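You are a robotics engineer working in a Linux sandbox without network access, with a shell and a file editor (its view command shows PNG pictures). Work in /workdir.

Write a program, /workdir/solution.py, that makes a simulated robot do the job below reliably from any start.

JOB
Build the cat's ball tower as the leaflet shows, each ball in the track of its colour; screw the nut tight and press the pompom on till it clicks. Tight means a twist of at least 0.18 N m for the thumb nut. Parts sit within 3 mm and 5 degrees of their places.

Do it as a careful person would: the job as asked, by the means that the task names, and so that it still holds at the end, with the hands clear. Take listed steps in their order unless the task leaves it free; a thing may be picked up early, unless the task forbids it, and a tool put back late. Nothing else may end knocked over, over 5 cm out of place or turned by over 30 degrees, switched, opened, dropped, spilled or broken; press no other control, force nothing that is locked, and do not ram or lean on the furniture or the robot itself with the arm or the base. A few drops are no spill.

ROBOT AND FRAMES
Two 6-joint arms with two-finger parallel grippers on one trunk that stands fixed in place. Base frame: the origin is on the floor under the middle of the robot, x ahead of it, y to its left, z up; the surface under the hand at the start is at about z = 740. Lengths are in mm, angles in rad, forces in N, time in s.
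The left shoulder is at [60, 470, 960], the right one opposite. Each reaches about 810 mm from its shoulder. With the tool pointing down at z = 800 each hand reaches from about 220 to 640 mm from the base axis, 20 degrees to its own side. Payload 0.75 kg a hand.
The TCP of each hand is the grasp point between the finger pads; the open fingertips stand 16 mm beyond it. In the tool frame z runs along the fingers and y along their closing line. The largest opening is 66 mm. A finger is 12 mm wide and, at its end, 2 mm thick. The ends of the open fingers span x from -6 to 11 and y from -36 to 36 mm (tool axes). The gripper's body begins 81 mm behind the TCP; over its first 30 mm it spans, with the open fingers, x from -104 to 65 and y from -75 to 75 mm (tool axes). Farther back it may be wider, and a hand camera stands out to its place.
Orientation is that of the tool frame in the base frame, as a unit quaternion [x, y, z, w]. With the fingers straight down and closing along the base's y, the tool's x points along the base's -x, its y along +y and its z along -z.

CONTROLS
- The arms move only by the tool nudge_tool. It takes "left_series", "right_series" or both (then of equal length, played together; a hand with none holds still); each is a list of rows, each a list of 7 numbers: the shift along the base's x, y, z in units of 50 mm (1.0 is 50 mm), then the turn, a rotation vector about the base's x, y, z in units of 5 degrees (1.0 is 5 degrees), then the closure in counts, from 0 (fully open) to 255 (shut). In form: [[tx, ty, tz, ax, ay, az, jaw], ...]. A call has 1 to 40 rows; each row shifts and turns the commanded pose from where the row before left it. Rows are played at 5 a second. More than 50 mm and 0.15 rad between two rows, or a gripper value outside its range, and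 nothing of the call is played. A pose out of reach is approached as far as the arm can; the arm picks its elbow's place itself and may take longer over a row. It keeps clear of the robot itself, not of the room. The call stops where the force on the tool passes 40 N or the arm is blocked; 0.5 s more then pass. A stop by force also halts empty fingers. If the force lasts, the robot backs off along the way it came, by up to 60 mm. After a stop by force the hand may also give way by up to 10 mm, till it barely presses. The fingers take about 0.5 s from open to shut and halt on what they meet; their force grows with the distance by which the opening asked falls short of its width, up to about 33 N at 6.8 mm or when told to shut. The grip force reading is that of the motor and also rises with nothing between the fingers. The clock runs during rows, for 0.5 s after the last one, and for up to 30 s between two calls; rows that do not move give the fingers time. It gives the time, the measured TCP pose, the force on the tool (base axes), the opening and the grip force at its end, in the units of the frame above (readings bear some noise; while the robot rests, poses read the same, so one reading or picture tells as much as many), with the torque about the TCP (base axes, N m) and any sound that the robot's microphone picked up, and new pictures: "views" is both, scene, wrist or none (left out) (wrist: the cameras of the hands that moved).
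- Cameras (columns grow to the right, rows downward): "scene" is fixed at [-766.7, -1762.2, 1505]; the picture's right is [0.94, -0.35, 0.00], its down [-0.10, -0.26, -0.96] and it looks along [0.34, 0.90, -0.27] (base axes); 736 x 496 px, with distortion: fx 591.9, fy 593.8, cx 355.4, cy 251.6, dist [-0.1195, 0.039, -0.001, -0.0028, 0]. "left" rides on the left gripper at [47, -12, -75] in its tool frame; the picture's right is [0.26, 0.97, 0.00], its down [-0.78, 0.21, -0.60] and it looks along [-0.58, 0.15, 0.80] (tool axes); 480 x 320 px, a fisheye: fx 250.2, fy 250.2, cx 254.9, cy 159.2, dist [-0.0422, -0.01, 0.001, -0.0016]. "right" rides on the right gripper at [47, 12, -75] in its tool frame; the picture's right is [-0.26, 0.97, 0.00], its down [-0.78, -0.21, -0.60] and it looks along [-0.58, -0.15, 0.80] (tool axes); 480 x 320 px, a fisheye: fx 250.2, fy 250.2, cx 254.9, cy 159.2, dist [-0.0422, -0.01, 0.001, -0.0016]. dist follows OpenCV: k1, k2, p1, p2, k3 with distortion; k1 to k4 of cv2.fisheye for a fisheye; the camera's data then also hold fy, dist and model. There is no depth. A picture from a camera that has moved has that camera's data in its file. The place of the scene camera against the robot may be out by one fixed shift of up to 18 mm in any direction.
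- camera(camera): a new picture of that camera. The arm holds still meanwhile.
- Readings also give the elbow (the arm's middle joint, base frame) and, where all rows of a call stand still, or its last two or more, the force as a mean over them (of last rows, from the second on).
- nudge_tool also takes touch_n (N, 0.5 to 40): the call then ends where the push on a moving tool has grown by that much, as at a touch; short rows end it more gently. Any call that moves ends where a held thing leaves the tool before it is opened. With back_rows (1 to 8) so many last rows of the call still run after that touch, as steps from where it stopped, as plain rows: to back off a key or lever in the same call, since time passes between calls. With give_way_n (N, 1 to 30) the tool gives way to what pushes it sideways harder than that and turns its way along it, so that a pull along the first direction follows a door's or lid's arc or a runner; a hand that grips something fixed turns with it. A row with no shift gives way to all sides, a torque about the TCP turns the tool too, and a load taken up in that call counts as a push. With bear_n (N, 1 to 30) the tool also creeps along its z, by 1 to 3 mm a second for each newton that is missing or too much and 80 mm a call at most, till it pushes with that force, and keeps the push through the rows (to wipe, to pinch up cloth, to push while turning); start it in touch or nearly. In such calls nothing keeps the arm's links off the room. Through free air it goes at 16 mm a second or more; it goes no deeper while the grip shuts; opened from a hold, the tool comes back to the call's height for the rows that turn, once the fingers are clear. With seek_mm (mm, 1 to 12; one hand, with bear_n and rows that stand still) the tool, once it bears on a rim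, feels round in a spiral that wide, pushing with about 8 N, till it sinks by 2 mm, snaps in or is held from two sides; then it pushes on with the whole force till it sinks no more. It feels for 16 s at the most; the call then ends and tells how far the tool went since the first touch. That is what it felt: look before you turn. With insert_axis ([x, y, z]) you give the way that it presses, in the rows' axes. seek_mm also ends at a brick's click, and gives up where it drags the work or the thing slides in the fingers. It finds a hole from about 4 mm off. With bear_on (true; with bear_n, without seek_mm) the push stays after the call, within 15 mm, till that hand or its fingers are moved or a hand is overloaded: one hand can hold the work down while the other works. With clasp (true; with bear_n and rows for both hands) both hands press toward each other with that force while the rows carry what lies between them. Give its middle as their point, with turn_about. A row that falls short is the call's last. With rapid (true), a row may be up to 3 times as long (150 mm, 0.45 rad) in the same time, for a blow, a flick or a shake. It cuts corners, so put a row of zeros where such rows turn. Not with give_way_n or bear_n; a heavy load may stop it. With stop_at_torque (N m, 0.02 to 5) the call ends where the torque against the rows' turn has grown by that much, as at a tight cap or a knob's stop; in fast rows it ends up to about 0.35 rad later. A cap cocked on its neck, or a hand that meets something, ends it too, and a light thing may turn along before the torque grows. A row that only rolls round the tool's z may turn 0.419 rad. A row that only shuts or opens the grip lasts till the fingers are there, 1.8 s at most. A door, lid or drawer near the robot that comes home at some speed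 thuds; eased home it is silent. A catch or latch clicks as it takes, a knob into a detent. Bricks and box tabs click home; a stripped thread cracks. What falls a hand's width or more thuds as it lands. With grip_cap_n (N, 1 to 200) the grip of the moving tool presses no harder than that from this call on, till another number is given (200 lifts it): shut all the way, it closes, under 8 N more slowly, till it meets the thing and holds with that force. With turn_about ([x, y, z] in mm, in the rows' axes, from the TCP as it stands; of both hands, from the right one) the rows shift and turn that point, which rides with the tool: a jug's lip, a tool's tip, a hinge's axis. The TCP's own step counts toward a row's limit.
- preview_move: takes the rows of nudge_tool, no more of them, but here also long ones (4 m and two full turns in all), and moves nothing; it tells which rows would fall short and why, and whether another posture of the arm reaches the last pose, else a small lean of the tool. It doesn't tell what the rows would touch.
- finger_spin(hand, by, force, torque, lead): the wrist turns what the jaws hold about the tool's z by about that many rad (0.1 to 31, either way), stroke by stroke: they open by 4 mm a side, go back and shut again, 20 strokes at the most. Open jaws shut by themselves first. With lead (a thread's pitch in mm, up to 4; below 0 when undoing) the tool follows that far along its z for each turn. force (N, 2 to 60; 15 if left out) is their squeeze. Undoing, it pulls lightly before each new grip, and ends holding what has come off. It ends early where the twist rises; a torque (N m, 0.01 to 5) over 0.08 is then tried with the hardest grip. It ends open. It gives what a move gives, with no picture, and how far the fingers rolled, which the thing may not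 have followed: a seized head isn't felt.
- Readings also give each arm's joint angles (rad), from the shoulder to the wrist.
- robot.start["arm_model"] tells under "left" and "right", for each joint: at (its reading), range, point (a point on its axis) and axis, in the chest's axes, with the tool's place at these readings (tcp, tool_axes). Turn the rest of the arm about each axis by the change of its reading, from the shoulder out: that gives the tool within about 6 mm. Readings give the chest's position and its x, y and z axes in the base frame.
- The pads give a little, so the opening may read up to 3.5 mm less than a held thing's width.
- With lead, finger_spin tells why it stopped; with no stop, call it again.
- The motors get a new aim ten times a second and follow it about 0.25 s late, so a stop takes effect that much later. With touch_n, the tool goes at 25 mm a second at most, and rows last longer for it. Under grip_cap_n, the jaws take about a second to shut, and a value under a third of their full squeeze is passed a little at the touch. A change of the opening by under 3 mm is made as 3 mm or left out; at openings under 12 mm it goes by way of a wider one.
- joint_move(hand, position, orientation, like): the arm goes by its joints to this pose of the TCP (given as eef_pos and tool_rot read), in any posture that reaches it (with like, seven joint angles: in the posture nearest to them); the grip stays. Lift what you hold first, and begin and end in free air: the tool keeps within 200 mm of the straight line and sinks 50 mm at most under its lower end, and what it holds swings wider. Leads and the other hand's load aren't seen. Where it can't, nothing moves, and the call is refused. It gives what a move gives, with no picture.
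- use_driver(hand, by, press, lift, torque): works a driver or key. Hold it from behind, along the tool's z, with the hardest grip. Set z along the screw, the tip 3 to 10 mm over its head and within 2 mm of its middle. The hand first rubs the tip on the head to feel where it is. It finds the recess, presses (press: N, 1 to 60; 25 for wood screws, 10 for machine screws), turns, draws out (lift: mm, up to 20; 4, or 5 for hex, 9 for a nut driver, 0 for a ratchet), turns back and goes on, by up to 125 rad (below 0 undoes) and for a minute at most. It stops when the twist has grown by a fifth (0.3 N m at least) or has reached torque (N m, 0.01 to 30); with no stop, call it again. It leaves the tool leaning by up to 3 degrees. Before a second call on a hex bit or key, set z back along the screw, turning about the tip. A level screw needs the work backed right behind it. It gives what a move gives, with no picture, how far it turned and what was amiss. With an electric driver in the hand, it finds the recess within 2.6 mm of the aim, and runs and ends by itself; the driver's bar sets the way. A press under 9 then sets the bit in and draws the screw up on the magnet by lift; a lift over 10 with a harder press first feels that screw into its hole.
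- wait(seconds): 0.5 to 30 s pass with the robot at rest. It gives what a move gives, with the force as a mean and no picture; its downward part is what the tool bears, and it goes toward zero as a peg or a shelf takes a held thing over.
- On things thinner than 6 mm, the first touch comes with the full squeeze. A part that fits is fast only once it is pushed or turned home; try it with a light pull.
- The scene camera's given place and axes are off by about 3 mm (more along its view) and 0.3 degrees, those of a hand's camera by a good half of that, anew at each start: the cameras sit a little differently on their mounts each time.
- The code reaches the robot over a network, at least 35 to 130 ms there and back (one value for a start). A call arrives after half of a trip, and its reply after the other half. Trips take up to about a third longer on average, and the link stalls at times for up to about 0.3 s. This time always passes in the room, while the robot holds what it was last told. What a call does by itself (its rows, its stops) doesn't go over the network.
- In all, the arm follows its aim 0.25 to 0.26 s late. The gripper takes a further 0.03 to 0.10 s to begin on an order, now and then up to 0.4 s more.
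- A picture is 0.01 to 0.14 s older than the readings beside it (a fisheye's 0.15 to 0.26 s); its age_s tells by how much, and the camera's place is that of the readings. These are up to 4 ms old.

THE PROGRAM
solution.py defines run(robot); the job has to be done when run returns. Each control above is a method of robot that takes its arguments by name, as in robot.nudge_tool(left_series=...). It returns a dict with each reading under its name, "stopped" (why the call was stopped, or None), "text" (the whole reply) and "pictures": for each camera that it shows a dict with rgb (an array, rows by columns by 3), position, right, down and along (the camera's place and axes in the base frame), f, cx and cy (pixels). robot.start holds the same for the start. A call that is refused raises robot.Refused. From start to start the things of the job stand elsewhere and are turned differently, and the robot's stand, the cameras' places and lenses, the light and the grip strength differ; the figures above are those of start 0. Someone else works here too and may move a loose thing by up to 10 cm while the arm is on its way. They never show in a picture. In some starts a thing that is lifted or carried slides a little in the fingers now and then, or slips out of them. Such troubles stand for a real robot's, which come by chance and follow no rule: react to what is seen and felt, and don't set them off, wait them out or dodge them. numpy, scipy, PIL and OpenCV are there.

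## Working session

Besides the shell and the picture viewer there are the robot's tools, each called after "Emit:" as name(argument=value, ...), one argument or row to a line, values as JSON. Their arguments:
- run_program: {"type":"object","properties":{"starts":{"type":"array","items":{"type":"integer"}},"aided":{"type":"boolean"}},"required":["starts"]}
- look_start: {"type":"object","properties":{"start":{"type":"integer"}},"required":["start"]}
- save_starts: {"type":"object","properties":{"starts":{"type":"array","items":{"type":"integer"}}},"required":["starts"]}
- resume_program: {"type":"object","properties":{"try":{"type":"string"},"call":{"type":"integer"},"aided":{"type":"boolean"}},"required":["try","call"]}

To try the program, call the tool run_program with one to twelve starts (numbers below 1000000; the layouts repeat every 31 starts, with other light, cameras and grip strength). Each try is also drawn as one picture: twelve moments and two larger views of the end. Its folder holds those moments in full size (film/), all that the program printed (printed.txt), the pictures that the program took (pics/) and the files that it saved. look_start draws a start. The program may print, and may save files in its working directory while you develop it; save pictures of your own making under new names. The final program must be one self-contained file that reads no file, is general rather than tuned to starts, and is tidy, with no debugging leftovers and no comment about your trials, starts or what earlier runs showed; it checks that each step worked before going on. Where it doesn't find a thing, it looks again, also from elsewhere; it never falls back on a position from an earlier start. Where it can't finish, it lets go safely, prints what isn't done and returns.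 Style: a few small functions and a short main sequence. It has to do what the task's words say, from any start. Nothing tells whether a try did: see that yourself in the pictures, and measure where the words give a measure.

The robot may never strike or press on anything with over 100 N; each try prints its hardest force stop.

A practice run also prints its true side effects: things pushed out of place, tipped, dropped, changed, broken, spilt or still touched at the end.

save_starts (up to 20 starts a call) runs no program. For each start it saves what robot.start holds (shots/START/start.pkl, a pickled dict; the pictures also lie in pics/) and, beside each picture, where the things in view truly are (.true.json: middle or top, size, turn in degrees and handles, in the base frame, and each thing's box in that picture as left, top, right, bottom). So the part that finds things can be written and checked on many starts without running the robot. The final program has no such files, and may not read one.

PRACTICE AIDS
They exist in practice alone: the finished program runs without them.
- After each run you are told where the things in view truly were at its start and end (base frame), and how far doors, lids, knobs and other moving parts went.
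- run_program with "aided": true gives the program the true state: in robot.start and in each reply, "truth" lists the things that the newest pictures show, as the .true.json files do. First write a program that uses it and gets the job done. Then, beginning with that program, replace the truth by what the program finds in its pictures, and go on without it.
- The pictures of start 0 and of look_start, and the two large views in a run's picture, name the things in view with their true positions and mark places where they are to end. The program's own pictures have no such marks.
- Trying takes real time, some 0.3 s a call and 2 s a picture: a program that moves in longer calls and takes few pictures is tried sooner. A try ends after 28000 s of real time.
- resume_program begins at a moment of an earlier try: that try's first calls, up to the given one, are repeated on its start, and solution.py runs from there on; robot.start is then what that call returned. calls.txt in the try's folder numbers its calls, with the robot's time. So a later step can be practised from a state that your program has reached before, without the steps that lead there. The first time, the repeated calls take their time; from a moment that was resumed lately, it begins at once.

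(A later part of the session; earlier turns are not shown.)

```bash
cd /workdir && cat src/a_head.py src/b_arm.py
```

```text
"""Builds the cat's ball tower as the leaflet shows.

The hands calibrate themselves on the parts lying on the table. Each part is then
found with a hand camera, gripped with the hand leaning clear of the post, and
carried all the way down to its seat. Lengths are in mm, directions in degrees.
"""
from collections import namedtuple
from functools import cached_property
from itertools import product

import cv2
import numpy as np
from scipy.ndimage import distance_transform_edt, gaussian_filter1d, maximum_filter, minimum_filter1d
from scipy.optimize import least_squares
from scipy.spatial import cKDTree
from scipy.spatial.transform import Rotation

UP = np.array([0.0, 0.0, 1.0])
TABLE = 740.0
POST_TOP = TABLE + 221.0
SHOULDER = TABLE + 186.0  # where the post narrows
THREAD = TABLE + 200.0  # where the nut's foot meets the thread
PITCH = 1.25
TRAVEL = POST_TOP + 24.0
PLATFORM = 182.0  # the robot's own platform ends short of this x
FULL_OPENING = 66.0


class Failed(Exception):
    """A step did not work."""


# ---------------------------------------------------------------- geometry

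def about_z(angle):
    c, s = np.cos(angle), np.sin(angle)
    return np.array([[c, -s, 0], [s, c, 0], [0, 0, 1]])


def about_y(angle):
    c, s = np.cos(angle), np.sin(angle)
    return np.array([[c, 0, s], [0, 1, 0], [-s, 0, c]])


def lean(azimuth, tilt):
    """Tool axes with the fingers `tilt` off the vertical toward `azimuth`, the camera on top."""
    return about_z(np.radians(azimuth + 180)) @ about_y(np.radians(180 + tilt))


def level(azimuth):
    return about_z(np.radians(azimuth))[:, 0]


def bearing(vector):
    return np.degrees(np.arctan2(vector[1], vector[0]))


def wrapped(degrees):
    return (degrees + 180) % 360 - 180


def unit(vectors):
    return vectors / (np.linalg.norm(vectors, axis=-1, keepdims=True) + 1e-12)


def at_height(point, z):
    return np.array([point[0], point[1], z], float)


def apart(a, b):
    """Distance on the table."""
    return float(np.hypot(a[0] - b[0], a[1] - b[1]))


def turn_between(start, end):
    return Rotation.from_matrix(end @ start.T).as_rotvec()




# ---------------------------------------------------------------- arms

GRIP = np.array([-1.5, 0.0, 9.0])
# Joint offsets, the shoulder's shift, and the hand camera's shift and turn on its mount.
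LIKELY_ERRORS = np.repeat([0.012, 0.045, 4.0, 3.0, 0.003], 3)


class Arm:
    """One arm: its kinematics, their calibration, and moves that make up for joint friction.

    Moves steer `held`, a point in tool axes: the middle of the grip, or the foot of a gripped part.
    """

    LOW = np.array([-2.9, -1.6, 0.45, -2.9, 0.27, -2.97])
    HIGH = np.array([2.9, 1.21, 2.9, 2.9, 2.1, 2.97])
    SLACK = np.array([0.06, 0.0, 0.1, 0.06, 0.06, 0.06])  # how far an aim may lie beyond these
    LEVER = np.array([600.0, 600.0, 450.0, 150.0, 200.0, 60.0])
    STIFFNESS = 1000 * np.array([80.0, 190.0, 300.0, 70.0, 100.0, 10.5])  # N mm per rad

    def __init__(self, robot, side):
        self.robot, self.side = robot, side
        self.sign = 1 if side == "right" else -1
        model = robot.start["arm_model"][side]
        shoulder, elbow, wrist = (np.array(model["point"][i]) for i in (1, 3, 5))
        self.shoulder = shoulder + robot.start["chest position"]
        self.links = [np.linalg.norm(v) for v in (elbow - shoulder, wrist - elbow, model["tcp"] - wrist)]
        self.crook = np.arccos(unit(elbow - shoulder) @ unit(wrist - elbow)) - model["at"][3]
        self.errors = np.zeros(len(LIKELY_ERRORS))
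        self.lag_up = np.array([-3, 4, 0, -6, -4, -6]) / 1000
        self.lag_down = np.array([3, 26, 16, 4, 5, 6]) / 1000
        self.opening_asked, self.held, self.load, self.sounds = FULL_OPENING, GRIP, None, []
        self.read(robot.start)
        tcp, axes = self.forward(self.q)
        picture = robot.start["pictures"][side]
        camera = Rotation.from_matrix(np.column_stack([picture["right"], picture["down"], picture["along"]]))
        self.mount = axes.T @ (picture["position"] - tcp), axes.T @ camera.as_matrix()
        self.aim = self.q.copy()

    def forward(self, q):
        swing = about_z(self.sign * q[0])
        forearm = swing @ about_y(q[1] + q[2])
        axes = forearm @ about_z(self.sign * q[3]) @ about_y(q[4]) @ about_z(self.sign * q[5])
        upper = swing @ about_y(q[1] - self.crook)
        return self.shoulder + np.column_stack([upper[:, 2], forearm[:, 2], axes[:, 2]]) @ self.links, axes

    def inverse(self, tcp, axes):
        upper, fore, hand = self.links
        wrist = tcp - hand * axes[:, 2] - self.shoulder
        bend = np.arccos(np.clip((wrist @ wrist - upper ** 2 - fore ** 2) / (2 * upper * fore), -1, 1))
        swing = np.arctan2(wrist[1], wrist[0])
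        lift = (np.arctan2(np.hypot(*wrist[:2]), wrist[2])
                - np.arctan2(fore * np.sin(bend), upper + fore * np.cos(bend)))
        m = (about_z(swing) @ about_y(lift + bend)).T @ axes
        return np.array([self.sign * swing, lift + self.crook, bend - self.crook,
                         self.sign * np.arctan2(m[1, 2], m[0, 2]), np.arccos(np.clip(m[2, 2], -1, 1)),
                         self.sign * np.arctan2(m[2, 1], -m[2, 0])])

    def tool(self, q=None):
        """Where the TCP truly is at these joint readings, and the tool's axes."""
        tcp, axes = self.forward((self.q if q is None else q) + self.errors[:6])
        return tcp + self.errors[6:9], axes

    def pose(self, q=None):
        tcp, axes = self.tool(q)
        return tcp + axes @ self.held, axes

    def joints(self, point, axes):
        """The joint readings that truly give this pose."""
        return self.inverse(point - axes @ self.held - self.errors[6:9], axes) - self.errors[:6]

    def allows(self, q):
        return bool(np.all(q > self.LOW) and np.all(q < self.HIGH))

    def can_aim(self, q):
        return bool(np.all(q > self.LOW - self.SLACK) and np.all(q < self.HIGH + self.SLACK + 0.01))

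    def reaches(self, point, axes):
        return self.allows(self.joints(point, axes))

    def nearest(self, point, axes):
        """The joint readings for a pose, drawn in toward the shoulder if it is too far out."""
        for _ in range(150):
            q = self.joints(point, axes)
            if q[2] > self.LOW[2] - 0.03 and q[1] < self.HIGH[1] + 0.005:
                break
            point = point - 2 * level(self.outward(point))
        return q

    def outward(self, point):
        return bearing(point - self.shoulder)

    def facing(self, point, offset, tilt):
        """Tool axes for a point, turned by `offset` from the arm's own direction."""
        return lean(self.outward(point) + offset, tilt)

    def read(self, reply):
        self.reply = reply
        self.q = self.inverse(np.array(reply[self.side + "_eef_pos"]),
                              Rotation.from_quat(reply[self.side + "_tool_rot"]).as_matrix())
        self.opening = reply[self.side + "_opening"]
        self.force, self.torque = np.array(reply[self.side + "_contact_force"]), np.array(reply[self.side + "_torque"])
        if reply.get("heard"):
            self.sounds.append(str(reply["heard"]))

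    def lose_aim(self):
        self.aim = self.q - (self.lag_up + self.lag_down) / 2

    def anchor(self):
        """Sets the commanded pose to a known value. Only in free air."""
        self.lose_aim()
        self.aim[2] = max(self.aim[2], 0.35)
        tcp, axes = self.forward(self.aim)
        self.read(self.robot.joint_move(hand=self.side, position=tcp.tolist(),
                                        orientation=Rotation.from_matrix(axes).as_quat().tolist(),
                                        like=np.insert(self.aim, 2, 0).tolist()))

    def play(self, aims, rest=2, **options):
        """Commands these joint aims, a row each."""
        jaw = float(np.clip(255 * (1 - self.opening_asked / FULL_OPENING), 0, 255))
        rows, (tcp, axes) = [], self.forward(self.aim)
        for aim in np.clip(np.reshape(aims, (-1, 6)), self.LOW - self.SLACK, self.HIGH + self.SLACK):
            next_tcp, next_axes = self.forward(aim)
            shift, turn = next_tcp - tcp, turn_between(axes, next_axes)
            parts = int(max(np.linalg.norm(shift) / 48, np.linalg.norm(turn) / 0.145)) + 1
            rows += [[*(shift / 50 / parts).tolist(), *(np.degrees(turn) / 5 / parts).tolist(), jaw]] * parts
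            tcp, axes, self.aim = next_tcp, next_axes, aim
        rows += [[0, 0, 0, 0, 0, 0, jaw]] * rest
        for first in range(0, len(rows), 40):
            self.read(self.robot.nudge_tool(**{self.side + "_series": rows[first:first + 40]}, **options))
            if self.reply["stopped"] or "short by" in self.reply["text"]:
                self.lose_aim()
                raise Failed(f"the {self.side} arm was stopped")

    def touching(self):
        """Whether the force is more than friction and a carried load account for."""
        return self.force[2] > 5 or np.linalg.norm(self.force) > 11

    def follow(self, path, free=True, **options):
        """Moves through joint readings, leading each joint by the lag it shows in its direction."""
        lag, passed, heading, aims = self.q - self.aim, self.q, np.zeros(6), []
        for q in path:
            moving = np.abs(q - passed) * self.LEVER > 0.3
            heading = np.where(moving, np.sign(q - passed), heading)
            passed = np.where(moving, q, passed)
            lag = np.where(heading > 0, self.lag_up, np.where(heading < 0, self.lag_down, lag))
            aims.append(passed - lag)
        self.play(aims, **options)
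        if free and not self.touching():
            lag = np.clip(self.q - self.aim, -0.08, 0.08)
            self.lag_up = np.where(heading > 0, lag, np.minimum(self.lag_up, lag))
            self.lag_down = np.where(heading < 0, lag, np.maximum(self.lag_down, lag))

    def line(self, start, end, step):
        """Joint readings along the straight line between two poses."""
        turn = turn_between(start[1], end[1])
        count = int(max(np.linalg.norm(end[0] - start[0]), 300 * np.linalg.norm(turn)) / step) + 1
        return [self.nearest(start[0] + s * (end[0] - start[0]), Rotation.from_rotvec(s * turn).as_matrix() @ start[1])
                for s in np.arange(1, count + 1) / count]

    def route(self, point, axes, height, step=30):
        """Joint readings that lead up to `height`, across, and down to a pose."""
        here = self.pose()
        up = self.line(here, (at_height(here[0], max(height, here[0][2])), here[1]), step)
        over = at_height(point, max(height, point[2])), axes
        end = self.nearest(*over)
        count = int(np.linalg.norm((end - up[-1]) * np.maximum(self.LEVER, 230)) / step) + 1
        across = [self.lifted(q, height) for q in np.linspace(up[-1], end, count + 1)]
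        return up + across + [end] + self.line(over, (point, axes), step)

    def lifted(self, q, height):
        """These joint readings, changed so that neither finger dips below a height."""
        point, axes = self.pose(q)
        return self.nearest(point + max(height - point[2] + abs(axes[2, 1]) * self.opening_asked / 2, 0) * UP, axes)

    def sweep(self, point, axes, step=15):
        """Poses on the straight way to a pose. The hand turns about the vertical, within its roll."""
        start, end = (np.r_[p, (bearing(a[:, 0]) - self.outward(p)) % 360, np.degrees(np.arcsin(a[2, 0]))]
                      for p, a in (self.pose(), (point, axes)))
        count = int(max(apart(start, end), 2 * abs(end[3] - start[3])) / step) + 2
        return [(row[:3], self.facing(row[:3], *row[3:])) for row in np.linspace(start, end, count)]

    def go(self, point, axes=None, step=15, **options):
        """Moves in a straight line."""
        here = self.pose()
        self.follow(self.line(here, (point, here[1] if axes is None else axes), step), **options)

    def travel(self, point, axes, height=TRAVEL):
        self.follow(self.route(point, axes, height))

    def settle(self, point, axes, within, tries=6):
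        """Corrects until the pose is met within so many mm."""
        for _ in range(tries):
            now, now_axes = self.pose()
            if max(np.linalg.norm((now - point) * [1, 1, 0.7]), 50 * np.linalg.norm(turn_between(now_axes, axes))) < within:
                return
            self.follow([self.nearest(point, axes)])
            if np.linalg.norm(self.force) > 14:
                raise Failed(f"the {self.side} hand met something")

    def sink(self, point, axes, step=30, within=1.5):
        """Goes down to a point step by step. Tells whether it got there before it met something."""
        for _ in range(int((self.pose()[0][2] - point[2]) / step) + 5):
            z = self.pose()[0][2]
            if z < point[2] + within:
                return True
            self.go(at_height(point, max(z - step, point[2])), axes, step=step / 3)
            log('      sink', self.pose()[0] - at_height(point, max(z - step, point[2])), round(self.pose()[0][2]), self.force)
            if self.force[2] > 5:
                break
        return self.pose()[0][2] < point[2] + within

    def strain(self, force):
        """By how much the joints must be led for the held point to push with this force."""
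        here = self.pose()[0]
        levers = np.array([self.pose(self.q + step)[0] - here for step in 1e-4 * np.eye(6)]) / 1e-4
        return levers @ force / self.STIFFNESS

    def push(self, point, axes, force, **options):
        """Aims at a pose, and leans into the held point with this force."""
        self.play([self.nearest(point, axes) - (self.lag_up + self.lag_down) / 2 + self.strain(force)], **options)

    def set_opening(self, opening, **options):
        self.opening_asked = opening
        self.play([], rest=3, **options)

    def look(self):
        self.play([], rest=1, views="wrist")
        return View(self)

    def park(self):
        home = self.shoulder + [270, 0, 80]
        self.travel(home, self.facing(home, 180, 0))
```

```bash
cd /workdir && cat src/c_view.py src/d_scene.py
```

```text
# ---------------------------------------------------------------- parts

class Kind:
    """A round part. `paint` is a word, or a hue with its range of saturation and its least brightness.

    `edges` are its outlines, each made of (radius, height) circles; a hole's radius is negative.
    It is searched for at the height `face`, and gripped at the height `grip`, where it is `width` wide.
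    """

    def __init__(self, name, paint, radius, height, edges, face, grip=0.0, width=30.0, floor=0.0):
        self.name, self.paint, self.radius, self.height = name, paint, radius, height
        self.edges = [np.array(circles, float) for circles in edges]
        self.face, self.grip, self.width, self.floor = face, grip, width, floor


def track(name, hue, radius):
    return Kind(name, (hue, 0.3, 2, 0), radius, 20, [[(radius, 16), (radius, 1)], [(-6.3, 20)]], 12, grip=15, floor=3)


def ball(name, paint, radius=16):
    latitudes = np.radians(np.arange(-70, 71, 5))
    circles = [0, radius] + (radius - 0.2) * np.column_stack([np.cos(latitudes), np.sin(latitudes)])
    return Kind(name, paint, radius, 2 * radius, [circles], radius, grip=radius, width=2 * radius)


BASE = Kind("base", (217, 0.3, 2, 0), 106, 27, [[(106, 23.8), (106, 5)]], 18, floor=10)
TRACKS = [track("green track", 130, 94), track("yellow track", 50, 82), track("orange track", 20, 70)]
BALLS = [ball(colour + " ball", (hue, 0.14, 0.66, 1.1))
         for colour, hue in (("blue", 210), ("green", 128), ("yellow", 54), ("orange", 31))]
ROOF = Kind("roof", (0, 0.3, 2, 0), 58, 18, [[(57.9, 1.8)], [(-6.3, 18)]], 3, grip=19)
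SPACER = Kind("spacer", "white", 17, 22, [[(17.1, 22)], [(-6.3, 22)]], 22, grip=14, width=34)
NUT = Kind("nut", "black", 16, 14, [[(15.7, z) for z in range(0, 15, 2)]], 10, grip=10.5, width=32)
POMPOM, CAP = ball("pompom", (335, 0.14, 2, 0), 11), ball("cap", (275, 0.14, 2, 0), 12)
CAP_LENGTH, TEASER = 22.0, 56.0  # the teaser's length is that from the cap's middle to the pompom's
STAND = Kind("stand", "white", 56, 8, [], 8)
POST = Kind("post", None, 6, POST_TOP - TABLE, [], 0, grip=55, width=12)
DISCS = [BASE, *TRACKS, ROOF]


# ---------------------------------------------------------------- pictures

FINGER = np.array([(-6, 0, 17), (-6, 3, 17), (3, 0, 17), (3, 3, 17), (26, 3, -38), (26, 22, -38), (30, 24, -50),
                   (22, 4, -66), (-26, 3, -47), (-22, 4, -66), (22, 26, -66)], float)
AROUND = np.array([level(azimuth) for azimuth in range(0, 360, 5)])


def ramp(values, low, high):
    return np.clip((values - low) / (high - low), 0, 1)


def square(middle, reach, cell):
    """A level grid of points."""
    steps = cell * np.arange(-int(reach / cell), int(reach / cell) + 1)
    return middle + np.stack(np.meshgrid(steps, steps, [0], indexing="ij"), -1)[:, :, 0]


class View:
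    """A hand camera's picture, with the joint readings at which it was taken."""

    def __init__(self, arm):
        picture = arm.reply["pictures"][arm.side]
        self.arm, self.q = arm, arm.q
        self.focal = np.array([picture["f"], picture["fy"]])
        self.middle = np.array([picture["cx"], picture["cy"]])
        self.lens = np.r_[picture["dist"][::-1], 1.0]
        rgb = cv2.GaussianBlur(picture["rgb"].astype(np.float32), (0, 0), 0.6)
        self.clear = self.free_of_fingers(rgb.shape[:2], arm.opening)
        self.grey = self.table_colour(rgb)
        self.rgb = rgb / self.grey
        hue, self.saturation, self.value = cv2.split(cv2.cvtColor(self.rgb, cv2.COLOR_RGB2HSV))
        # A burnt-out pixel takes the hue of the nearest sound one.
        self.hue = hue[tuple(distance_transform_edt(rgb.max(2) > 249, return_distances=False, return_indices=True))]

    def camera(self):
        (tcp, axes), (position, turn), errors = self.arm.tool(self.q), self.arm.mount, self.arm.errors
        return tcp + axes @ (position + errors[9:12]), axes @ cv2.Rodrigues(errors[12:])[0] @ turn

    def through_lens(self, points):
        radius = np.hypot(points[..., :1], points[..., 1:2]) + 1e-9
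        angle = np.minimum(np.arctan2(radius, points[..., 2:]), 1.6)
        return self.middle + self.focal * points[..., :2] / radius * angle * np.polyval(self.lens, angle ** 2)

    def pixels(self, points):
        position, axes = self.camera()
        return self.through_lens((points - position) @ axes)

    def free_of_fingers(self, shape, opening):
        clear = np.zeros(shape, np.uint8)
        cv2.circle(clear, tuple(self.middle.astype(int).tolist()), int(0.98 * self.focal[0]), 1, -1)
        for side in (1, -1):
            corners = (FINGER + [0, opening / 2, 0]) * [1, side, 1]
            points = np.linspace(corners, np.roll(corners, 1, 0), 4).reshape(-1, 3)
            outline = self.through_lens((points - self.arm.mount[0] - self.arm.errors[9:12]) @ self.arm.mount[1])
            cv2.fillConvexPoly(clear, cv2.convexHull(outline.astype(np.int32)), 0)
        return cv2.erode(clear, np.ones((9, 9), np.uint8))

    def table_colour(self, rgb):
        """The commonest grey under the hand, which sets white balance and brightness."""
        points = square(at_height(self.camera()[0], TABLE), 400, 8)
        colours, seen = self.sample(rgb, points)
        colours = colours[seen & (points[..., 0] > 280)]
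        grey = colours[(np.ptp(colours, axis=1) < 0.25 * colours.max(1)) & (colours.max(1) > 60)]
        return np.median(grey, 0) if len(grey) > 20 else np.full(3, 130, np.float32)

    def sample(self, image, points, slant=58):
        """The image at a grid of points, and which of them are in sight from above."""
        columns, rows = np.moveaxis(self.pixels(points).astype(np.float32), -1, 0)
        steep = unit(self.camera()[0] - points)[..., 2] > np.cos(np.radians(slant))
        seen = cv2.remap(self.clear, columns, rows, cv2.INTER_NEAREST) > 0
        return cv2.remap(image, columns, rows, cv2.INTER_LINEAR), seen & steep

    def likeness(self, paint):
        """From 0 to 1, how much each pixel looks like this paint."""
        if paint == "white":
            return ramp(self.value, 1.05, min(1.35, 245 / self.grey.max() + 0.06)) * ramp(self.saturation, 0.2, 0.12)
        if paint == "black":
            return ramp(self.value, 0.6, 0.42)
        hue, least, most, bright = paint
        off = np.abs(wrapped(self.hue - hue))
        return (ramp(off, *((13, 8) if hue < 90 else (24, 14))) * ramp(self.value, bright - 0.12, bright + 0.12)
                * ramp(self.saturation, 0.6 * least, 1.4 * least) * ramp(self.saturation, most + 0.06, most - 0.06))

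    @cached_property
    def bare(self):
        """Where the picture shows the table's even grey."""
        grey = (self.saturation < np.minimum(0.25 * (self.value - 0.4), 0.12)) & (self.value < 1.22)
        even = cv2.morphologyEx(self.value, cv2.MORPH_GRADIENT, np.ones((3, 3))) < 0.1
        return cv2.dilate(cv2.erode((grey & even).astype(np.float32), np.ones((5, 5))), np.ones((7, 7)))

    def strength(self, paint):
        """An image that falls evenly across the edge of a part of this paint."""
        if paint in ("white", "black"):
            return self.rgb.mean(2) * (1 if paint == "white" else -1)
        hue = 315 if paint is ROOF.paint else paint[0]  # tells the red roof from the orange track under it
        return self.rgb @ np.cos(np.radians(hue - np.array([0, 120, 240]))).astype(np.float32)

    def edge(self, strength, circles, place, reach):
        """Rays through one edge, sought within `reach` of where it would be, their circles, and the count in sight."""
        position, axes = self.camera()
        pixel = np.linalg.norm(place - position) / self.focal[0]
        ways = AROUND[::int(np.clip(24 * pixel / abs(circles[:, 0]).max(), 1, 4))]
        extent = ((ways @ (place - position))[:, None] + circles[:, 0]) / (position[2] - place[2] - circles[:, 1])
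        outer = circles[extent.argmax(1)]
        rims = place + outer[:, :1] * ways + outer[:, 1:] * UP
        reach = min(reach, 0.7 * abs(circles[:, 0]).max()) + 2 * pixel
        steps = np.arange(-reach, reach, pixel / 4)
        values, seen = self.sample(strength, rims[:, None] + steps[:, None] * ways[:, None], 70)
        seen = minimum_filter1d(seen, 17, axis=1)
        if len(circles) == 2:
            # A wall that is seen nearly edge-on blurs into its rim.
            slant = -(unit(rims - position) * ways).sum(1)
            seen &= ((slant < 0.02) | (slant > 0.42))[:, None]
        fall = -4 * gaussian_filter1d(values, 2.5, axis=1, order=1, mode="nearest") * seen
        peak, rows = fall.argmax(1), np.arange(len(ways))
        sharp = (fall[rows, peak] > 0.03) & minimum_filter1d(seen, 7, axis=1, mode="constant")[rows, peak]
        rays = (rims + steps[peak, None] * ways - position) @ axes
        return rays[sharp], np.abs(outer[sharp]), [seen[:, len(steps) // 2].sum()]

    def outline(self, kind, place, reach):
        strength = self.strength(kind.paint)
        return [np.concatenate(x) for x in zip(*(self.edge(strength, circles, place, reach) for circles in kind.edges))]

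    def gaps(self, outline, place):
        """By about how many pixels an outline misses a part standing at this place."""
        position, axes = self.camera()
        rays, circles = outline[0] @ axes.T, outline[1]
        hits = rays * ((place[2] + circles[:, 1] - position[2]) / rays[:, 2])[:, None]
        spokes = (position + hits - place) * [1, 1, 0]
        length, distance = np.linalg.norm(spokes, axis=1), np.linalg.norm(hits, axis=1)
        across = np.sqrt(1 - ((spokes * hits).sum(1) / length / distance) ** 2)
        return (length - circles[:, 0]) * across * self.focal[0] / distance


def ring_mean(values, seen, inner, outer):
    """The mean over a ring round each cell, and the share of the ring that is seen."""
    radius = np.linalg.norm(square(np.zeros(3), outer, 1), axis=2)
    ring = ((radius >= inner) & (radius <= outer)).astype(np.float32)
    total, count = (cv2.filter2D(image.astype(np.float32), -1, ring / ring.sum(), borderType=cv2.BORDER_CONSTANT)
                    for image in (values * seen, seen))
    return total / np.maximum(count, 0.05), count


def spot(views, kind, middle, reach):
    """(score, place) of the patches of a part's colour and size round `middle`, the best first."""
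    radius, height = kind.radius, kind.face
    cell = radius / (12 if radius > 30 else 8 if reach < 200 else 5)
    points = square(middle + height * UP, reach + 1.5 * radius, cell)
    values, seen = np.array([view.sample(view.likeness(kind.paint), points) for view in views]).swapaxes(0, 1)
    count = seen.sum(0)
    values, seen, size = (values * seen).sum(0) / np.maximum(count, 1), count > 0, radius / cell
    inside, share = ring_mean(values, seen, 0.5 * size, 0.88 * size)
    score = (inside - ring_mean(values, seen, 1.15 * size, 1.45 * size)[0]) * (share > 0.45)
    if kind is SPACER:
        score *= 1 - ring_mean(values, seen, 0, 0.2 * size)[0]
    peaks = (score > 0.3) & (score == maximum_filter(score, int(2 * size)))
    peaks &= np.linalg.norm(points - middle - height * UP, axis=2) <= reach
    return sorted(zip(score[peaks], points[peaks] - height * UP), key=lambda peak: -peak[0])


def silhouette(views, kind, place):
    """The middle of a part that lies on its side, and the share of it that shows."""
    points = square(place + kind.face * UP, 2.2 * kind.radius, 0.5)
    values, seen = np.array([view.sample(view.likeness(kind.paint), points) for view in views]).swapaxes(0, 1)
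    patch = points[(values * seen).sum(0) > 0.5 * np.maximum(seen.sum(0), 1), :2].astype(np.float32)
    if len(patch) < 200:
        return place, 0.0
    area, x, y = map(cv2.moments(cv2.convexHull(patch)).get, ("m00", "m10", "m01"))
    return np.array([x / area, y / area, place[2]]), min(area / (2 * kind.radius) ** 2, 1)


def fit(views, kind, place, reach=4.0, free_height=False):
    """A part's place from its outline, and the share of the outline in sight that agrees."""
    if kind is CAP:
        return silhouette(views, kind, place)
    axes = np.eye(3)[:3 if free_height else 2]
    for width in (reach, max(reach / 2, 2), 2):
        outlines = [(view, view.outline(kind, place, width)) for view in views]

        def gaps(shift):
            return np.concatenate([view.gaps(outline, place + shift @ axes) for view, outline in outlines])
        if sum(len(outline[0]) for _, outline in outlines) < 12:
            return place, 0.0
        result = least_squares(gaps, np.zeros(len(axes)), loss="cauchy", f_scale=0.35 * width)
        place = place + result.x @ axes
    return place, np.sum(np.abs(result.fun) < 1.4) / max(sum(outline[2].sum() for _, outline in outlines), 20)


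def calibrate(arms, sightings):
    """Fits the arms' errors so that all sightings (view, kind, place) of each part agree."""
    kinds = list(dict.fromkeys(kind for _, kind, _ in sightings))
    places = {name: np.median([place for _, kind, place in sightings if kind is name], 0) for name in kinds}
    for reach in (None, 5.0, 2.5):
        outlines = [(view, kind, view.outline(kind, places[kind] if reach else place, reach or 2.5))
                    for view, kind, place in sightings]

        def gaps(x):
            for arm, errors in zip(arms, x[:len(arms) * len(LIKELY_ERRORS)].reshape(len(arms), -1)):
                arm.errors = errors * LIKELY_ERRORS
            for name, xy in zip(kinds, x[len(arms) * len(LIKELY_ERRORS):].reshape(-1, 2)):
                places[name] = at_height(10 * xy, TABLE)
            misses = np.concatenate([view.gaps(outline, places[name]) for view, name, outline in outlines])
            scale = 0.7 if reach else 3.0
            return np.r_[scale * np.sign(misses) * np.sqrt(np.log1p((misses / scale) ** 2)),
                         x[:len(arms) * len(LIKELY_ERRORS)]]
        start = np.concatenate([arm.errors / LIKELY_ERRORS for arm in arms] + [places[name][:2] / 10 for name in kinds])
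        result = least_squares(gaps, start, max_nfev=25)
        misses = gaps(result.x)
    return places, misses


# ---------------------------------------------------------------- the table

# Where each hand looks from: x and y from the base, the hand's offset and its tilt.
LOOKOUTS = {"left": [(-130, 300, 60, 35), (10, 280, 35, 45), (-130, 120, 45, 35), (-150, -30, 20, 45),
                     (-50, 30, -15, 47), (-130, 120, -45, 35), (10, 280, -35, 45)],
            "right": [(-130, -380, 60, 35), (20, -390, 35, 45), (170, -330, 20, 45), (20, -190, 50, 45),
                      (-130, 0, 25, 40), (-30, -30, -25, 45), (-140, -180, -70, 30), (120, -330, -25, 45),
                      (-60, -420, -40, 40)]}


def block(xs, ys, zs):
    steps = [np.linspace(low, high, int((high - low) / 13) + 2) for low, high in (xs, ys, zs)]
    return np.stack(np.meshgrid(*steps), -1).reshape(-1, 3)


BODY = np.vstack([block((-25, 25), (-75, 75), (-94, -81)), block((25, 65), (-30, 30), (-91, -78)),
                  block((-101, -25), (-26, 26), (-109, -96)), block((-111, -90), (-26, 26), (-140, -117))])


def hand_points(opening):
    finger = np.linspace(FINGER[[0, 1, 2, 3, 3, 1]], FINGER[[8, 9, 4, 4, 5, 6]], 8).reshape(-1, 3) + [0, opening / 2, 0]
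    return np.vstack([finger, finger * [1, -1, 1], BODY])


def solid(place, radius, height):
    """Points that fill an upright cylinder."""
    rings = np.vstack([r * AROUND[::max(1, int(60 / (r + 5)))] for r in np.arange(radius, 0, -7)])
    return np.vstack([place + rings + z * UP for z in np.arange(height, 0, -8)])


def seen_through(views, points):
    """Behind which of these points the pictures show bare table."""
    bare, seen = np.array([view.sample(view.bare, points) for view in views]).swapaxes(0, 1)
    return (bare * seen).sum(0) > np.maximum(0.35 * seen.sum(0), 0.5)


class Part:
    def __init__(self, kind, place):
        self.kind, self.place = kind, place


class Scene:
    """What is where: the tower so far, the loose parts, and all else that stands on the table."""

    def __init__(self, robot):
        self.left, self.right = self.arms = Arm(robot, "left"), Arm(robot, "right")
        self.base, self.stack, self.parts, self.clutter = None, [BASE], [], np.zeros((0, 3))
        self.wanted = [*TRACKS, ROOF, *BALLS, NUT, CAP, POMPOM] + [SPACER] * 4
        self.nut_turned, self.clicked, self.rounds = 0.0, False, 0

    def foot(self, storey):
        """The height at which a part of the tower stands, or the next one will."""
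        z = TABLE + sum(kind.height for kind in self.stack[:storey])
        return max(z, THREAD - PITCH * self.nut_turned / 360) if ROOF in self.stack[:storey] else z

    def top(self):
        return self.foot(len(self.stack))

    def part(self, kind):
        for part in self.parts:
            if part.kind is kind:
                return part
        raise Failed(f"the {kind.name} was not found")

    def add(self, kind):
        self.wanted.remove(kind)
        if kind not in BALLS:
            self.stack.append(kind)

    def channel(self):
        """The radius and the floor height of the channel under the topmost spacer."""
        kind = self.stack[-2]
        return kind.radius - 20.5, self.foot(len(self.stack) - 2) + kind.floor

    def shows_in_place(self, view, kind):
        """Whether a picture shows the next part in its place on the tower."""
        if kind in BALLS:
            radius, floor = self.channel()
            return any(score > 0.62 and abs(apart(place, self.base) - radius) < 8
                       for score, place in spot([view], kind, at_height(self.base, floor), radius + 10))
        ring = at_height(self.base, self.top() + kind.face) + 0.7 * kind.radius * AROUND
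        values, seen = view.sample(view.likeness(kind.paint), ring[None])
        return (values * seen).sum() > 0.45 * seen.sum()

    def give_way_to(self, arm):
        other = self.left if arm is self.right else self.right
        if apart(other.pose()[0], other.shoulder + [270, 0, 0]) > 40:
            other.park()

    def find_base(self):
        for arm, x, y in ((self.right, 350, -130), (self.left, 350, 80), (self.right, 350, -330)):
            point = np.array([x, y, TRAVEL + 30])
            arm.travel(point, arm.facing(point, -25 * arm.sign, 45))
            found = spot([arm.look()], BASE, point * [1, 1, 0] + [150, 0, TABLE], 300)
            arm.park()
            if found and found[0][0] > 0.6:
                self.base = found[0][1]
                return
        raise Failed("the tower's base was not found")

    def look_round(self):
        """Pictures of the whole table, each time from somewhat other places."""
        views, middle = [], self.base + 30 * min(self.rounds, 1) * level(137 * self.rounds)
        self.rounds += 1
        for arm in self.arms:
            arm.opening_asked = FULL_OPENING
            for x, y, offset, tilt in LOOKOUTS[arm.side]:
                point = at_height(middle + [x, y, 0], TRAVEL + 12)
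                arm.travel(point, arm.facing(point, offset, tilt))
                views.append(arm.look())
            arm.park()
        return views

    def survey(self):
        """Finds the base, calibrates the arms on the round parts, and maps the table."""
        for arm in self.arms:
            arm.anchor()
            arm.park()
        self.find_base()
        views, sightings = self.look_round(), []
        for view in views:
            for kind in DISCS:
                for score, place in spot([view], kind, at_height(view.camera()[0], TABLE), 400)[:1]:
                    place, agreed = fit([view], kind, place, 14, free_height=True)
                    if score > 0.6 and agreed > 0.6 and abs(place[2] - TABLE) < 45:
                        sightings.append((view, kind, place))
        places, misses = calibrate(self.arms, sightings)
        log('cal', len(sightings), np.median(np.abs(misses)), *[np.r_[np.degrees(a.errors[:6]), a.errors[6:12]] for a in self.arms])
        self.base = places.get(BASE, self.base)
        self.map_table(views)

    def map_table(self, views):
        """Finds the loose parts. Clutter is whatever else hides the bare table."""
        grid = square(self.base, 640, 8)
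        layers = [(grid + z * UP, seen_through(views, grid + z * UP)) for z in range(0, 160, 10)]
        free = cv2.morphologyEx(layers[0][1].astype(np.uint8), cv2.MORPH_OPEN, np.ones((2, 2)))
        patches = cv2.connectedComponents(cv2.dilate(free, np.ones((2, 2))), connectivity=4)[1]
        largest = np.argmax(np.bincount(patches[free > 0]))
        self.outline = cv2.convexHull(grid[(patches == largest) & (free > 0), :2].astype(np.float32))
        found = {kind: self.locate(views, kind, self.base, 700) for kind in dict.fromkeys(self.wanted)}
        pairs = [([cap], [pompom]) for cap in found[CAP] for pompom in found[POMPOM] if abs(apart(cap, pompom) - TEASER) < 12]
        found[CAP], found[POMPOM] = pairs[0] if pairs else ([], [])
        self.parts = [Part(kind, place) for kind, places in found.items() for place in places[:self.wanted.count(kind)]]
        self.parts += [Part(STAND, place) for _, place in spot(views, STAND, self.base + [-100, -300, 0], 200)[:1]]
        blocked = (free == 0) & (np.apply_along_axis(self.inland, 2, grid) > 20)
        for part in self.parts + [Part(BASE, self.base)]:
            blocked &= np.linalg.norm(grid - part.place, axis=2) > part.kind.radius + (24 if part.kind is STAND else 12)
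        clutter = []
        for points, free in layers:
            blocked &= ~free
            clutter.append(points[blocked] + 5 * UP)
        self.clutter = np.vstack(clutter)
        log('parts', [(p.kind.name, p.place.round()) for p in self.parts], len(self.clutter))

    def inland(self, point):
        """How far a point lies within the table's edge."""
        return cv2.pointPolygonTest(self.outline, (float(point[0]), float(point[1])), True)

    def locate(self, views, kind, middle, reach):
        """Places of the loose parts of this kind that these pictures show, the surest first."""
        found = []
        for score, place in [peak for peak in spot(views, kind, middle, reach) if self.inland(peak[1]) > -45][:10]:
            place, share = fit(views, kind, place, 5, free_height=kind in BALLS and len(views) > 1)
            log('    cand', kind.name, round(score, 2), round(share, 2), place.round())
            if share > 0.3 and abs(place[2] - TABLE) < 12 and apart(place, self.base) > BASE.radius:
                found.append((score * share, place))
        return [place for _, place in sorted(found, key=lambda item: -item[0])]

    def obstacles(self, without=(), tower=True):
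        solids = [solid(part.place, part.kind.radius, part.kind.height) for part in self.parts if part not in without]
        if tower:
            solids += [solid(at_height(self.base, self.foot(storey)), kind.radius, kind.height)
                       for storey, kind in enumerate(self.stack)]
            solids.append(solid(self.base, 6, POST_TOP - TABLE))
        return cKDTree(np.vstack([self.clutter, *solids]))

    def free_places(self, radius, obstacles, swept=False):
        """Places on the table with this much room; if `swept`, also all the way from the tower."""
        places = square(self.base, 200 if swept else 450, 6 if swept else 9).reshape(-1, 3)
        places = places[(places[:, 0] > PLATFORM + radius) & [self.inland(place) > 0.6 * radius + 15 for place in places]]
        ways = np.linspace(places, self.base, 5)[:4] if swept else places[None]
        return places[obstacles.query(ways + 10 * UP)[0].min(0) > radius + 6]


def crowding(obstacles, points, margin=22.0):
    """Grows as these points come within the margin of anything."""
    gaps = obstacles.query(points, distance_upper_bound=margin)[0]
    return float(np.sum((1 - np.minimum(gaps, margin) / margin) ** 3))


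Stance = namedtuple("Stance", "cost axes tilt sign")


# The wrist's roll ends near the arm's own direction, so a hand stays on one side of it.
OFFSETS = {1: np.arange(7, 180, 6), -1: -np.arange(7, 180, 6), 0: np.r_[7:180:6, -7:-180:-6]}


def stances(arm, point, tilts, opening, obstacles, rise, offsets=OFFSETS[0], short=0):
    """The ways to lean at a point, `short` of it, and to rise from it; the roomiest first."""
    found, hand = [], hand_points(opening) - GRIP
    for tilt in tilts:
        for offset in wrapped(np.array(offsets)):
            axes = arm.facing(point, offset, tilt)
            tip = point - short * axes[:, 2]
            # At full stretch it is enough to come within a few mm.
            joints = [arm.joints(tip + z * UP - 3 * level(arm.outward(tip)), axes) for z in np.linspace(0, rise, 4)]
            points = tip + hand @ axes.T
            if abs(offset) > 6 and points[:, 0].min() > PLATFORM and all(map(arm.allows, joints)):
                lowest, highest = np.min(joints, 0), np.max(joints, 0)
                strain = 3 * max(0.8 - lowest[2], 0) + 8 * max(highest[1] - 1.15, 0) + max(0.45 - lowest[4], 0)
                cost = crowding(obstacles, points) + abs(abs(offset) - 25) / 200 + abs(tilt - tilts[0]) / 50 + strain
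                found.append(Stance(cost, axes, tilt, int(np.sign(offset))))
    return sorted(found, key=lambda stance: stance.cost)
```

```bash
cd /workdir && cat src/e_steps.py
```

```text
# ---------------------------------------------------------------- handling parts

# At this tilt the hand clears both the post and the table.
LEANING = 44
TILTS = [LEANING, 47, 41]
REACH = 675  # from the shoulder, as far as an arm follows its aim well at the post's top


def sight_part(scene, arm, part, reach):
    """Corrects a part's place from a new picture."""
    views = [arm.look()]
    place, share = fit(views, part.kind, part.place, 4)
    if share < 0.7 or apart(place, part.place) > 4:
        found = scene.locate(views, part.kind, part.place, reach)
        if not found and (share < 0.4 or apart(place, part.place) > 4):
            raise Failed(f"the {part.kind.name} is no longer where it was")
        place = found[0] if found else place
    log('  sight', part.kind.name, place - part.place, round(share, 2))
    part.place = place


def sight_tower(scene, view):
    """Corrects the tower's place from its topmost part other than a spacer."""
    storey = max(i for i, kind in enumerate(scene.stack) if kind is not SPACER)
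    kind = scene.stack[storey]
    last = at_height(scene.base, scene.foot(storey))
    guesses = [last] + [place for _, place in spot([view], kind, last, 130)[:3]]
    place, share = max((fit([view], kind, guess, 8) for guess in guesses), key=lambda found: found[1])
    log('  tower', kind.name, (place - scene.base)[:2], round(share, 2))
    if share < 0.45:
        raise Failed("the tower is not where it was")
    scene.base = at_height(place, TABLE)


def visit_tower(scene, arm, axes):
    scene.give_way_to(arm)
    arm.opening_asked = FULL_OPENING
    arm.travel(at_height(scene.base, TRAVEL), axes)
    view = arm.look()
    sight_tower(scene, view)
    return view


def holds(arm, kind, within=None):
    return abs(arm.opening + 1.5 - kind.width) < (within or (8 if kind is CAP else 3.5))


def check_grip(arm, kind, within=None):
    if not holds(arm, kind, within):
        raise Failed(f"the {kind.name} is not in the fingers")


def grip(arm, kind, foot):
    arm.set_opening(0)
    log('  closed', arm.opening)
    check_grip(arm, kind)
    tcp, axes = arm.tool()
    arm.held = axes.T @ (foot - tcp) * [1, 0, 1]


def release(arm, opening):
    arm.held, arm.load = GRIP, None
    arm.set_opening(opening)


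def take(scene, arm, part, axes, short=0):
    """Closes in on a part, looking at it on the way, and grips it."""
    kind, lift = part.kind, part.kind.grip * UP - short * axes[:, 2]
    scene.give_way_to(arm)
    arm.opening_asked = FULL_OPENING
    arm.travel(part.place + lift + 70 * UP, axes)
    for rise, reach in ((25, 20), (3, 12)):
        sight_part(scene, arm, part, reach)
        arm.opening_asked = kind.width + 17
        if not arm.sink(part.place + lift + rise * UP, axes, within=4):
            raise Failed(f"the hand met something on its way to the {kind.name}")
    arm.settle(part.place + lift, axes, 1.2)
    sight_part(scene, arm, part, 8)
    log('  at grip', arm.pose()[0] - part.place - lift, arm.force)
    grip(arm, kind, part.place)
    arm.load = part, axes, arm.held
    scene.parts.remove(part)


def carry(scene, arm, point, axes, height=TABLE + 42):
    """Carries the held part to a point, rising no sooner and no higher than the things on the way require."""
    kind, obstacles, poses = arm.load[0].kind, scene.obstacles(), [arm.pose()]
    hand = hand_points(arm.opening) - arm.held
    load = solid(0 * UP, TEASER + 12 if kind in (CAP, POMPOM) else kind.radius, kind.height)
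    way, z = arm.sweep(point, axes), max(height, poses[0][0][2])
    for (here, here_axes), (ahead, ahead_axes) in zip(way, way[1:] + way[-1:]):
        while z < TRAVEL and crowding(obstacles, at_height(ahead, z) + np.vstack([hand @ ahead_axes.T, load]), 12):
            z += 4
        poses += [(at_height(here, z), here_axes)] * (2 if z > poses[-1][0][2] + 20 else 1)
    path = [q for start, end in zip(poses, poses[1:] + [(point, axes)]) for q in arm.line(start, end, 30)]
    log('  carry', len(path), [round(p[0][2] - TABLE) for p in poses[1::2]], all(map(arm.can_aim, path)))
    if all(map(arm.can_aim, path)):
        arm.follow(path)
    else:
        arm.travel(point, axes, POST_TOP + 30)
    check_grip(arm, kind, 9)


def put_down(scene, arm, place, axes):
    part, _, arm.held = arm.load
    carry(scene, arm, place + 25 * UP, axes)
    arm.sink(place + 6 * UP, axes)
    arm.sink(place - UP, axes)
    log('  put', arm.pose()[0] - place, arm.force)
    part.place = at_height(arm.pose()[0], TABLE)
    scene.parts.append(part)
    release(arm, part.kind.width + 17)
    arm.go(arm.pose()[0] + 45 * UP, axes)


def set_aside(scene, part, places, tilts=(LEANING,)):
    """Moves a part to the nearest of these places that a hand can take it to."""
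    kind, obstacles = part.kind, scene.obstacles([part])
    places = places[np.argsort(np.linalg.norm(places - part.place, axis=1))]
    for limit in (0.6, 3, np.inf):
        for arm in sorted(scene.arms, key=lambda arm: apart(arm.shoulder, part.place)):
            for start in stances(arm, part.place + kind.grip * UP, tilts, kind.width + 17, obstacles, 70)[:1]:
                for place in places[:300:3]:
                    for end in stances(arm, place + kind.grip * UP, [start.tilt], kind.width + 17, obstacles, 70, OFFSETS[start.sign])[:1]:
                        if end.cost < limit:
                            log('aside', kind.name, arm.side, place, start.cost, start.tilt, end.cost)
                            take(scene, arm, part, start.axes)
                            return put_down(scene, arm, place, end.axes)
    raise Failed(f"no place to set the {kind.name} aside was found")


# ---------------------------------------------------------------- moving the tower

def slide_base(scene, place):
    """Slides the base, which is too heavy to lift, by the foot of its post."""
    arm, height = scene.right, POST.grip * UP
    options = stances(arm, scene.base + height, [LEANING], 34, scene.obstacles(tower=False), TRAVEL - TABLE - POST.grip)
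    options = [stance for stance in options if arm.reaches(at_height(place, TRAVEL), stance.axes)]
    if not options:
        raise Failed("the base is out of reach")
    axes, pull = options[0].axes, 4 * UP
    visit_tower(scene, arm, axes)
    arm.opening_asked = 34
    arm.go(scene.base + height, axes)
    arm.settle(scene.base + height, axes, 1.2)
    grip(arm, POST, scene.base)
    while apart(arm.pose()[0], place) > 4 and np.linalg.norm(pull) < 25:
        here = at_height(arm.pose()[0], TABLE)
        goal = here + 6 * unit(place - here)
        arm.push(goal, axes, pull, rest=1)
        pull = pull + 0.3 * (goal - arm.pose()[0]) * [1, 1, 0]
        log('  haul', arm.pose()[0] - place, pull, arm.force, arm.opening)
    arm.push(arm.pose()[0], axes, 0 * UP)
    scene.base = at_height(arm.pose()[0], TABLE)
    release(arm, 40)
    arm.go(at_height(scene.base, TRAVEL), axes)
    visit_tower(scene, arm, axes)


def shortfall(scene, place):
    """By how much a place for the tower is too far out for the farther arm."""
    return max(apart(place, arm.shoulder) for arm in scene.arms) - REACH


def in_the_way(scene, place, points, radius):
    """Which parts of this radius, standing at these points, the base would meet on its way to a place."""
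    way = np.linspace(scene.base, place, 5)[1:, None]
    return np.linalg.norm(way - points, axis=2).min(0) < BASE.radius + radius


def place_tower(scene):
    """Brings the tower within easy reach of both arms. Sets aside the small parts that are in the way."""
    if shortfall(scene, scene.base) <= 0:
        return
    small = [part for part in scene.parts if part.kind in (SPACER, ROOF, NUT)]
    spots = {part: scene.free_places(part.kind.radius + 5, scene.obstacles([part])) for part in small}

    def to_clear(place):
        return {part: spots[part][~in_the_way(scene, place, spots[part], part.kind.radius + 16)]
                for part in small if in_the_way(scene, place, part.place, part.kind.radius + 7)}

    def cost(place):
        moves = [np.linalg.norm(free - part.place, axis=1).min(initial=1e4) for part, free in to_clear(place).items()]
        return max(shortfall(scene, place) + 12, 0) + apart(place, scene.base) / 20 + 12 * len(moves) + sum(moves) / 30

    places = scene.free_places(BASE.radius, scene.obstacles(small, tower=False), swept=True)
    place = min([scene.base, *places], key=cost)
    log('place tower', place - scene.base, shortfall(scene, scene.base), shortfall(scene, place), [p.kind.name for p in to_clear(place)])
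    for part in sorted(to_clear(place), key=lambda part: -part.kind.radius):
        free = scene.free_places(part.kind.radius + 5, scene.obstacles([part]))
        set_aside(scene, part, free[~in_the_way(scene, place, free, part.kind.radius + 16)])
    if place is not scene.base:
        slide_base(scene, place)


# ---------------------------------------------------------------- stacking

def plan_stacking(scene, kind):
    """The part, arm and tool axes (at the part, at the post) that suit best."""
    plans, seat, opening = [], at_height(scene.base, scene.top() + kind.grip), kind.width + 17
    for part in [part for part in scene.parts if part.kind is kind]:
        near_part, near_post = scene.obstacles([part]), scene.obstacles([part], tower=False)
        for arm, sign in product(scene.arms, (1, -1)):
            for start in stances(arm, part.place + kind.grip * UP, TILTS, opening, near_part, 70, OFFSETS[sign])[:1]:
                for end in stances(arm, seat, [start.tilt], opening, near_post, TRAVEL - seat[2], OFFSETS[sign])[:1]:
                    cost = start.cost + end.cost + apart(part.place, arm.shoulder) / 2000
                    plans.append((cost, part, arm, start.axes, end.axes))
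    if not plans:
        raise Failed(f"no {kind.name} was found within reach")
    log(kind.name, [(round(float(p[0]), 2), p[2].side) for p in sorted(plans, key=lambda plan: plan[0])[:3]])
    return min(plans, key=lambda plan: plan[0])[1:]


def thread(scene, arm, kind, axes, seat):
    """Slides the held part over the post's tip and shoulder, and down to its seat.

    A blocked arm pushes outward, so the part is aimed a little inward, where that frees it.
    """
    for inward, aside in ((0.8, 0), (1.8, 0), (1.2, 1.8), (1.2, -1.8), (-1.2, 0)):
        axis = scene.base - about_z(np.radians(arm.outward(scene.base))) @ [inward, aside, 0]
        if arm.pose()[0][2] > POST_TOP - 6:
            arm.settle(at_height(axis, POST_TOP + 7), axes, 1.2)
        elif arm.pose()[0][2] < SHOULDER + 10:
            arm.go(at_height(axis, SHOULDER + 18), axes, step=5)
        if arm.sink(at_height(axis, max(SHOULDER - 12, seat + 3)), axes, step=12, within=3):
            break
        log('  STUCK', inward, aside, arm.pose()[0] - at_height(scene.base, 0), arm.force)
        check_grip(arm, kind)
        arm.go(arm.pose()[0] + 6 * UP, axes)
    else:
        raise Failed(f"the {kind.name} did not go over the post")
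    arm.sink(at_height(scene.base, seat + 7), axes, within=3)
    arm.sink(at_height(scene.base, seat), axes)
    log('  seat', arm.pose()[0] - at_height(scene.base, seat), arm.force)
    check_grip(arm, kind)
    if arm.pose()[0][2] > seat + 5:
        raise Failed(f"the {kind.name} stuck on the post")


def check_in_place(scene, arm, kind):
    if not scene.shows_in_place(arm.look(), kind):
        raise Failed(f"the {kind.name} is not seen in its place")


def stack(scene, kind):
    part, arm, at_part, at_post = plan_stacking(scene, kind)
    visit_tower(scene, arm, at_post)
    take(scene, arm, part, at_part)
    log('  inhand', fit([arm.look()], kind, arm.pose()[0], 4, True)[0] - arm.pose()[0])
    carry(scene, arm, at_height(scene.base, POST_TOP + 14), at_post, POST_TOP + 14 if kind in DISCS else TABLE + 42)
    check_grip(arm, kind)
    log('  inhand', fit([arm.look()], kind, arm.pose()[0], 4, True)[0] - arm.pose()[0], arm.opening)
    thread(scene, arm, kind, at_post, scene.top())
    release(arm, kind.width + 14)
    arm.go(at_height(scene.base, TRAVEL), at_post)
    check_in_place(scene, arm, kind)
    log('  truth', [(t['name'], t['centre'], t['tilt']) for t in arm.robot.truth or [] if apart(t['centre'], scene.base) < 14 and t['name'] in ('tower base', kind.name, 'tower ' + kind.name)])


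def lay_ball(scene, kind):
    """Lays a ball in the near side of the topmost channel."""
    part, (radius, floor), plans = scene.part(kind), scene.channel(), []
    near_part, near_post = scene.obstacles([part]), scene.obstacles([part], tower=False)
    for arm, sign in product(scene.arms, (1, -1)):
        place = at_height(scene.base, floor + 2) - radius * level(arm.outward(scene.base) + 22 * sign)
        starts = stances(arm, part.place + kind.grip * UP, [20, 10, 0, 30, 40, 46], 49, near_part, 70, OFFSETS[sign])
        ends = stances(arm, place + kind.grip * UP, [30, 38, 20], 42, near_post, 90, sign * np.array([25, 35, 15, 45]))
        if starts and ends:
            plans.append((starts[0].cost + ends[0].cost + apart(part.place, arm.shoulder) / 1000, arm, place, starts[0], ends[0]))
    if not plans:
        raise Failed(f"the {kind.name} is out of reach")
    cost, arm, place, start, end = min(plans, key=lambda plan: plan[0])
    log(kind.name, arm.side, cost, start.tilt, end.tilt)
    take(scene, arm, part, start.axes)
    # The ball turns with the hand, so it is steered by the point under its middle in the hand's last pose.
    arm.held = arm.held + kind.radius * (start.axes[2] - end.axes[2])
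    carry(scene, arm, place + 30 * UP, end.axes)
    arm.sink(place + 3 * UP, end.axes)
    arm.settle(place, end.axes, 1.5)
    log('  ball', arm.pose()[0] - place, arm.force, arm.opening)
    check_grip(arm, kind)
    release(arm, 42)
    arm.go(place + 90 * UP, end.axes)
    check_in_place(scene, arm, kind)
```

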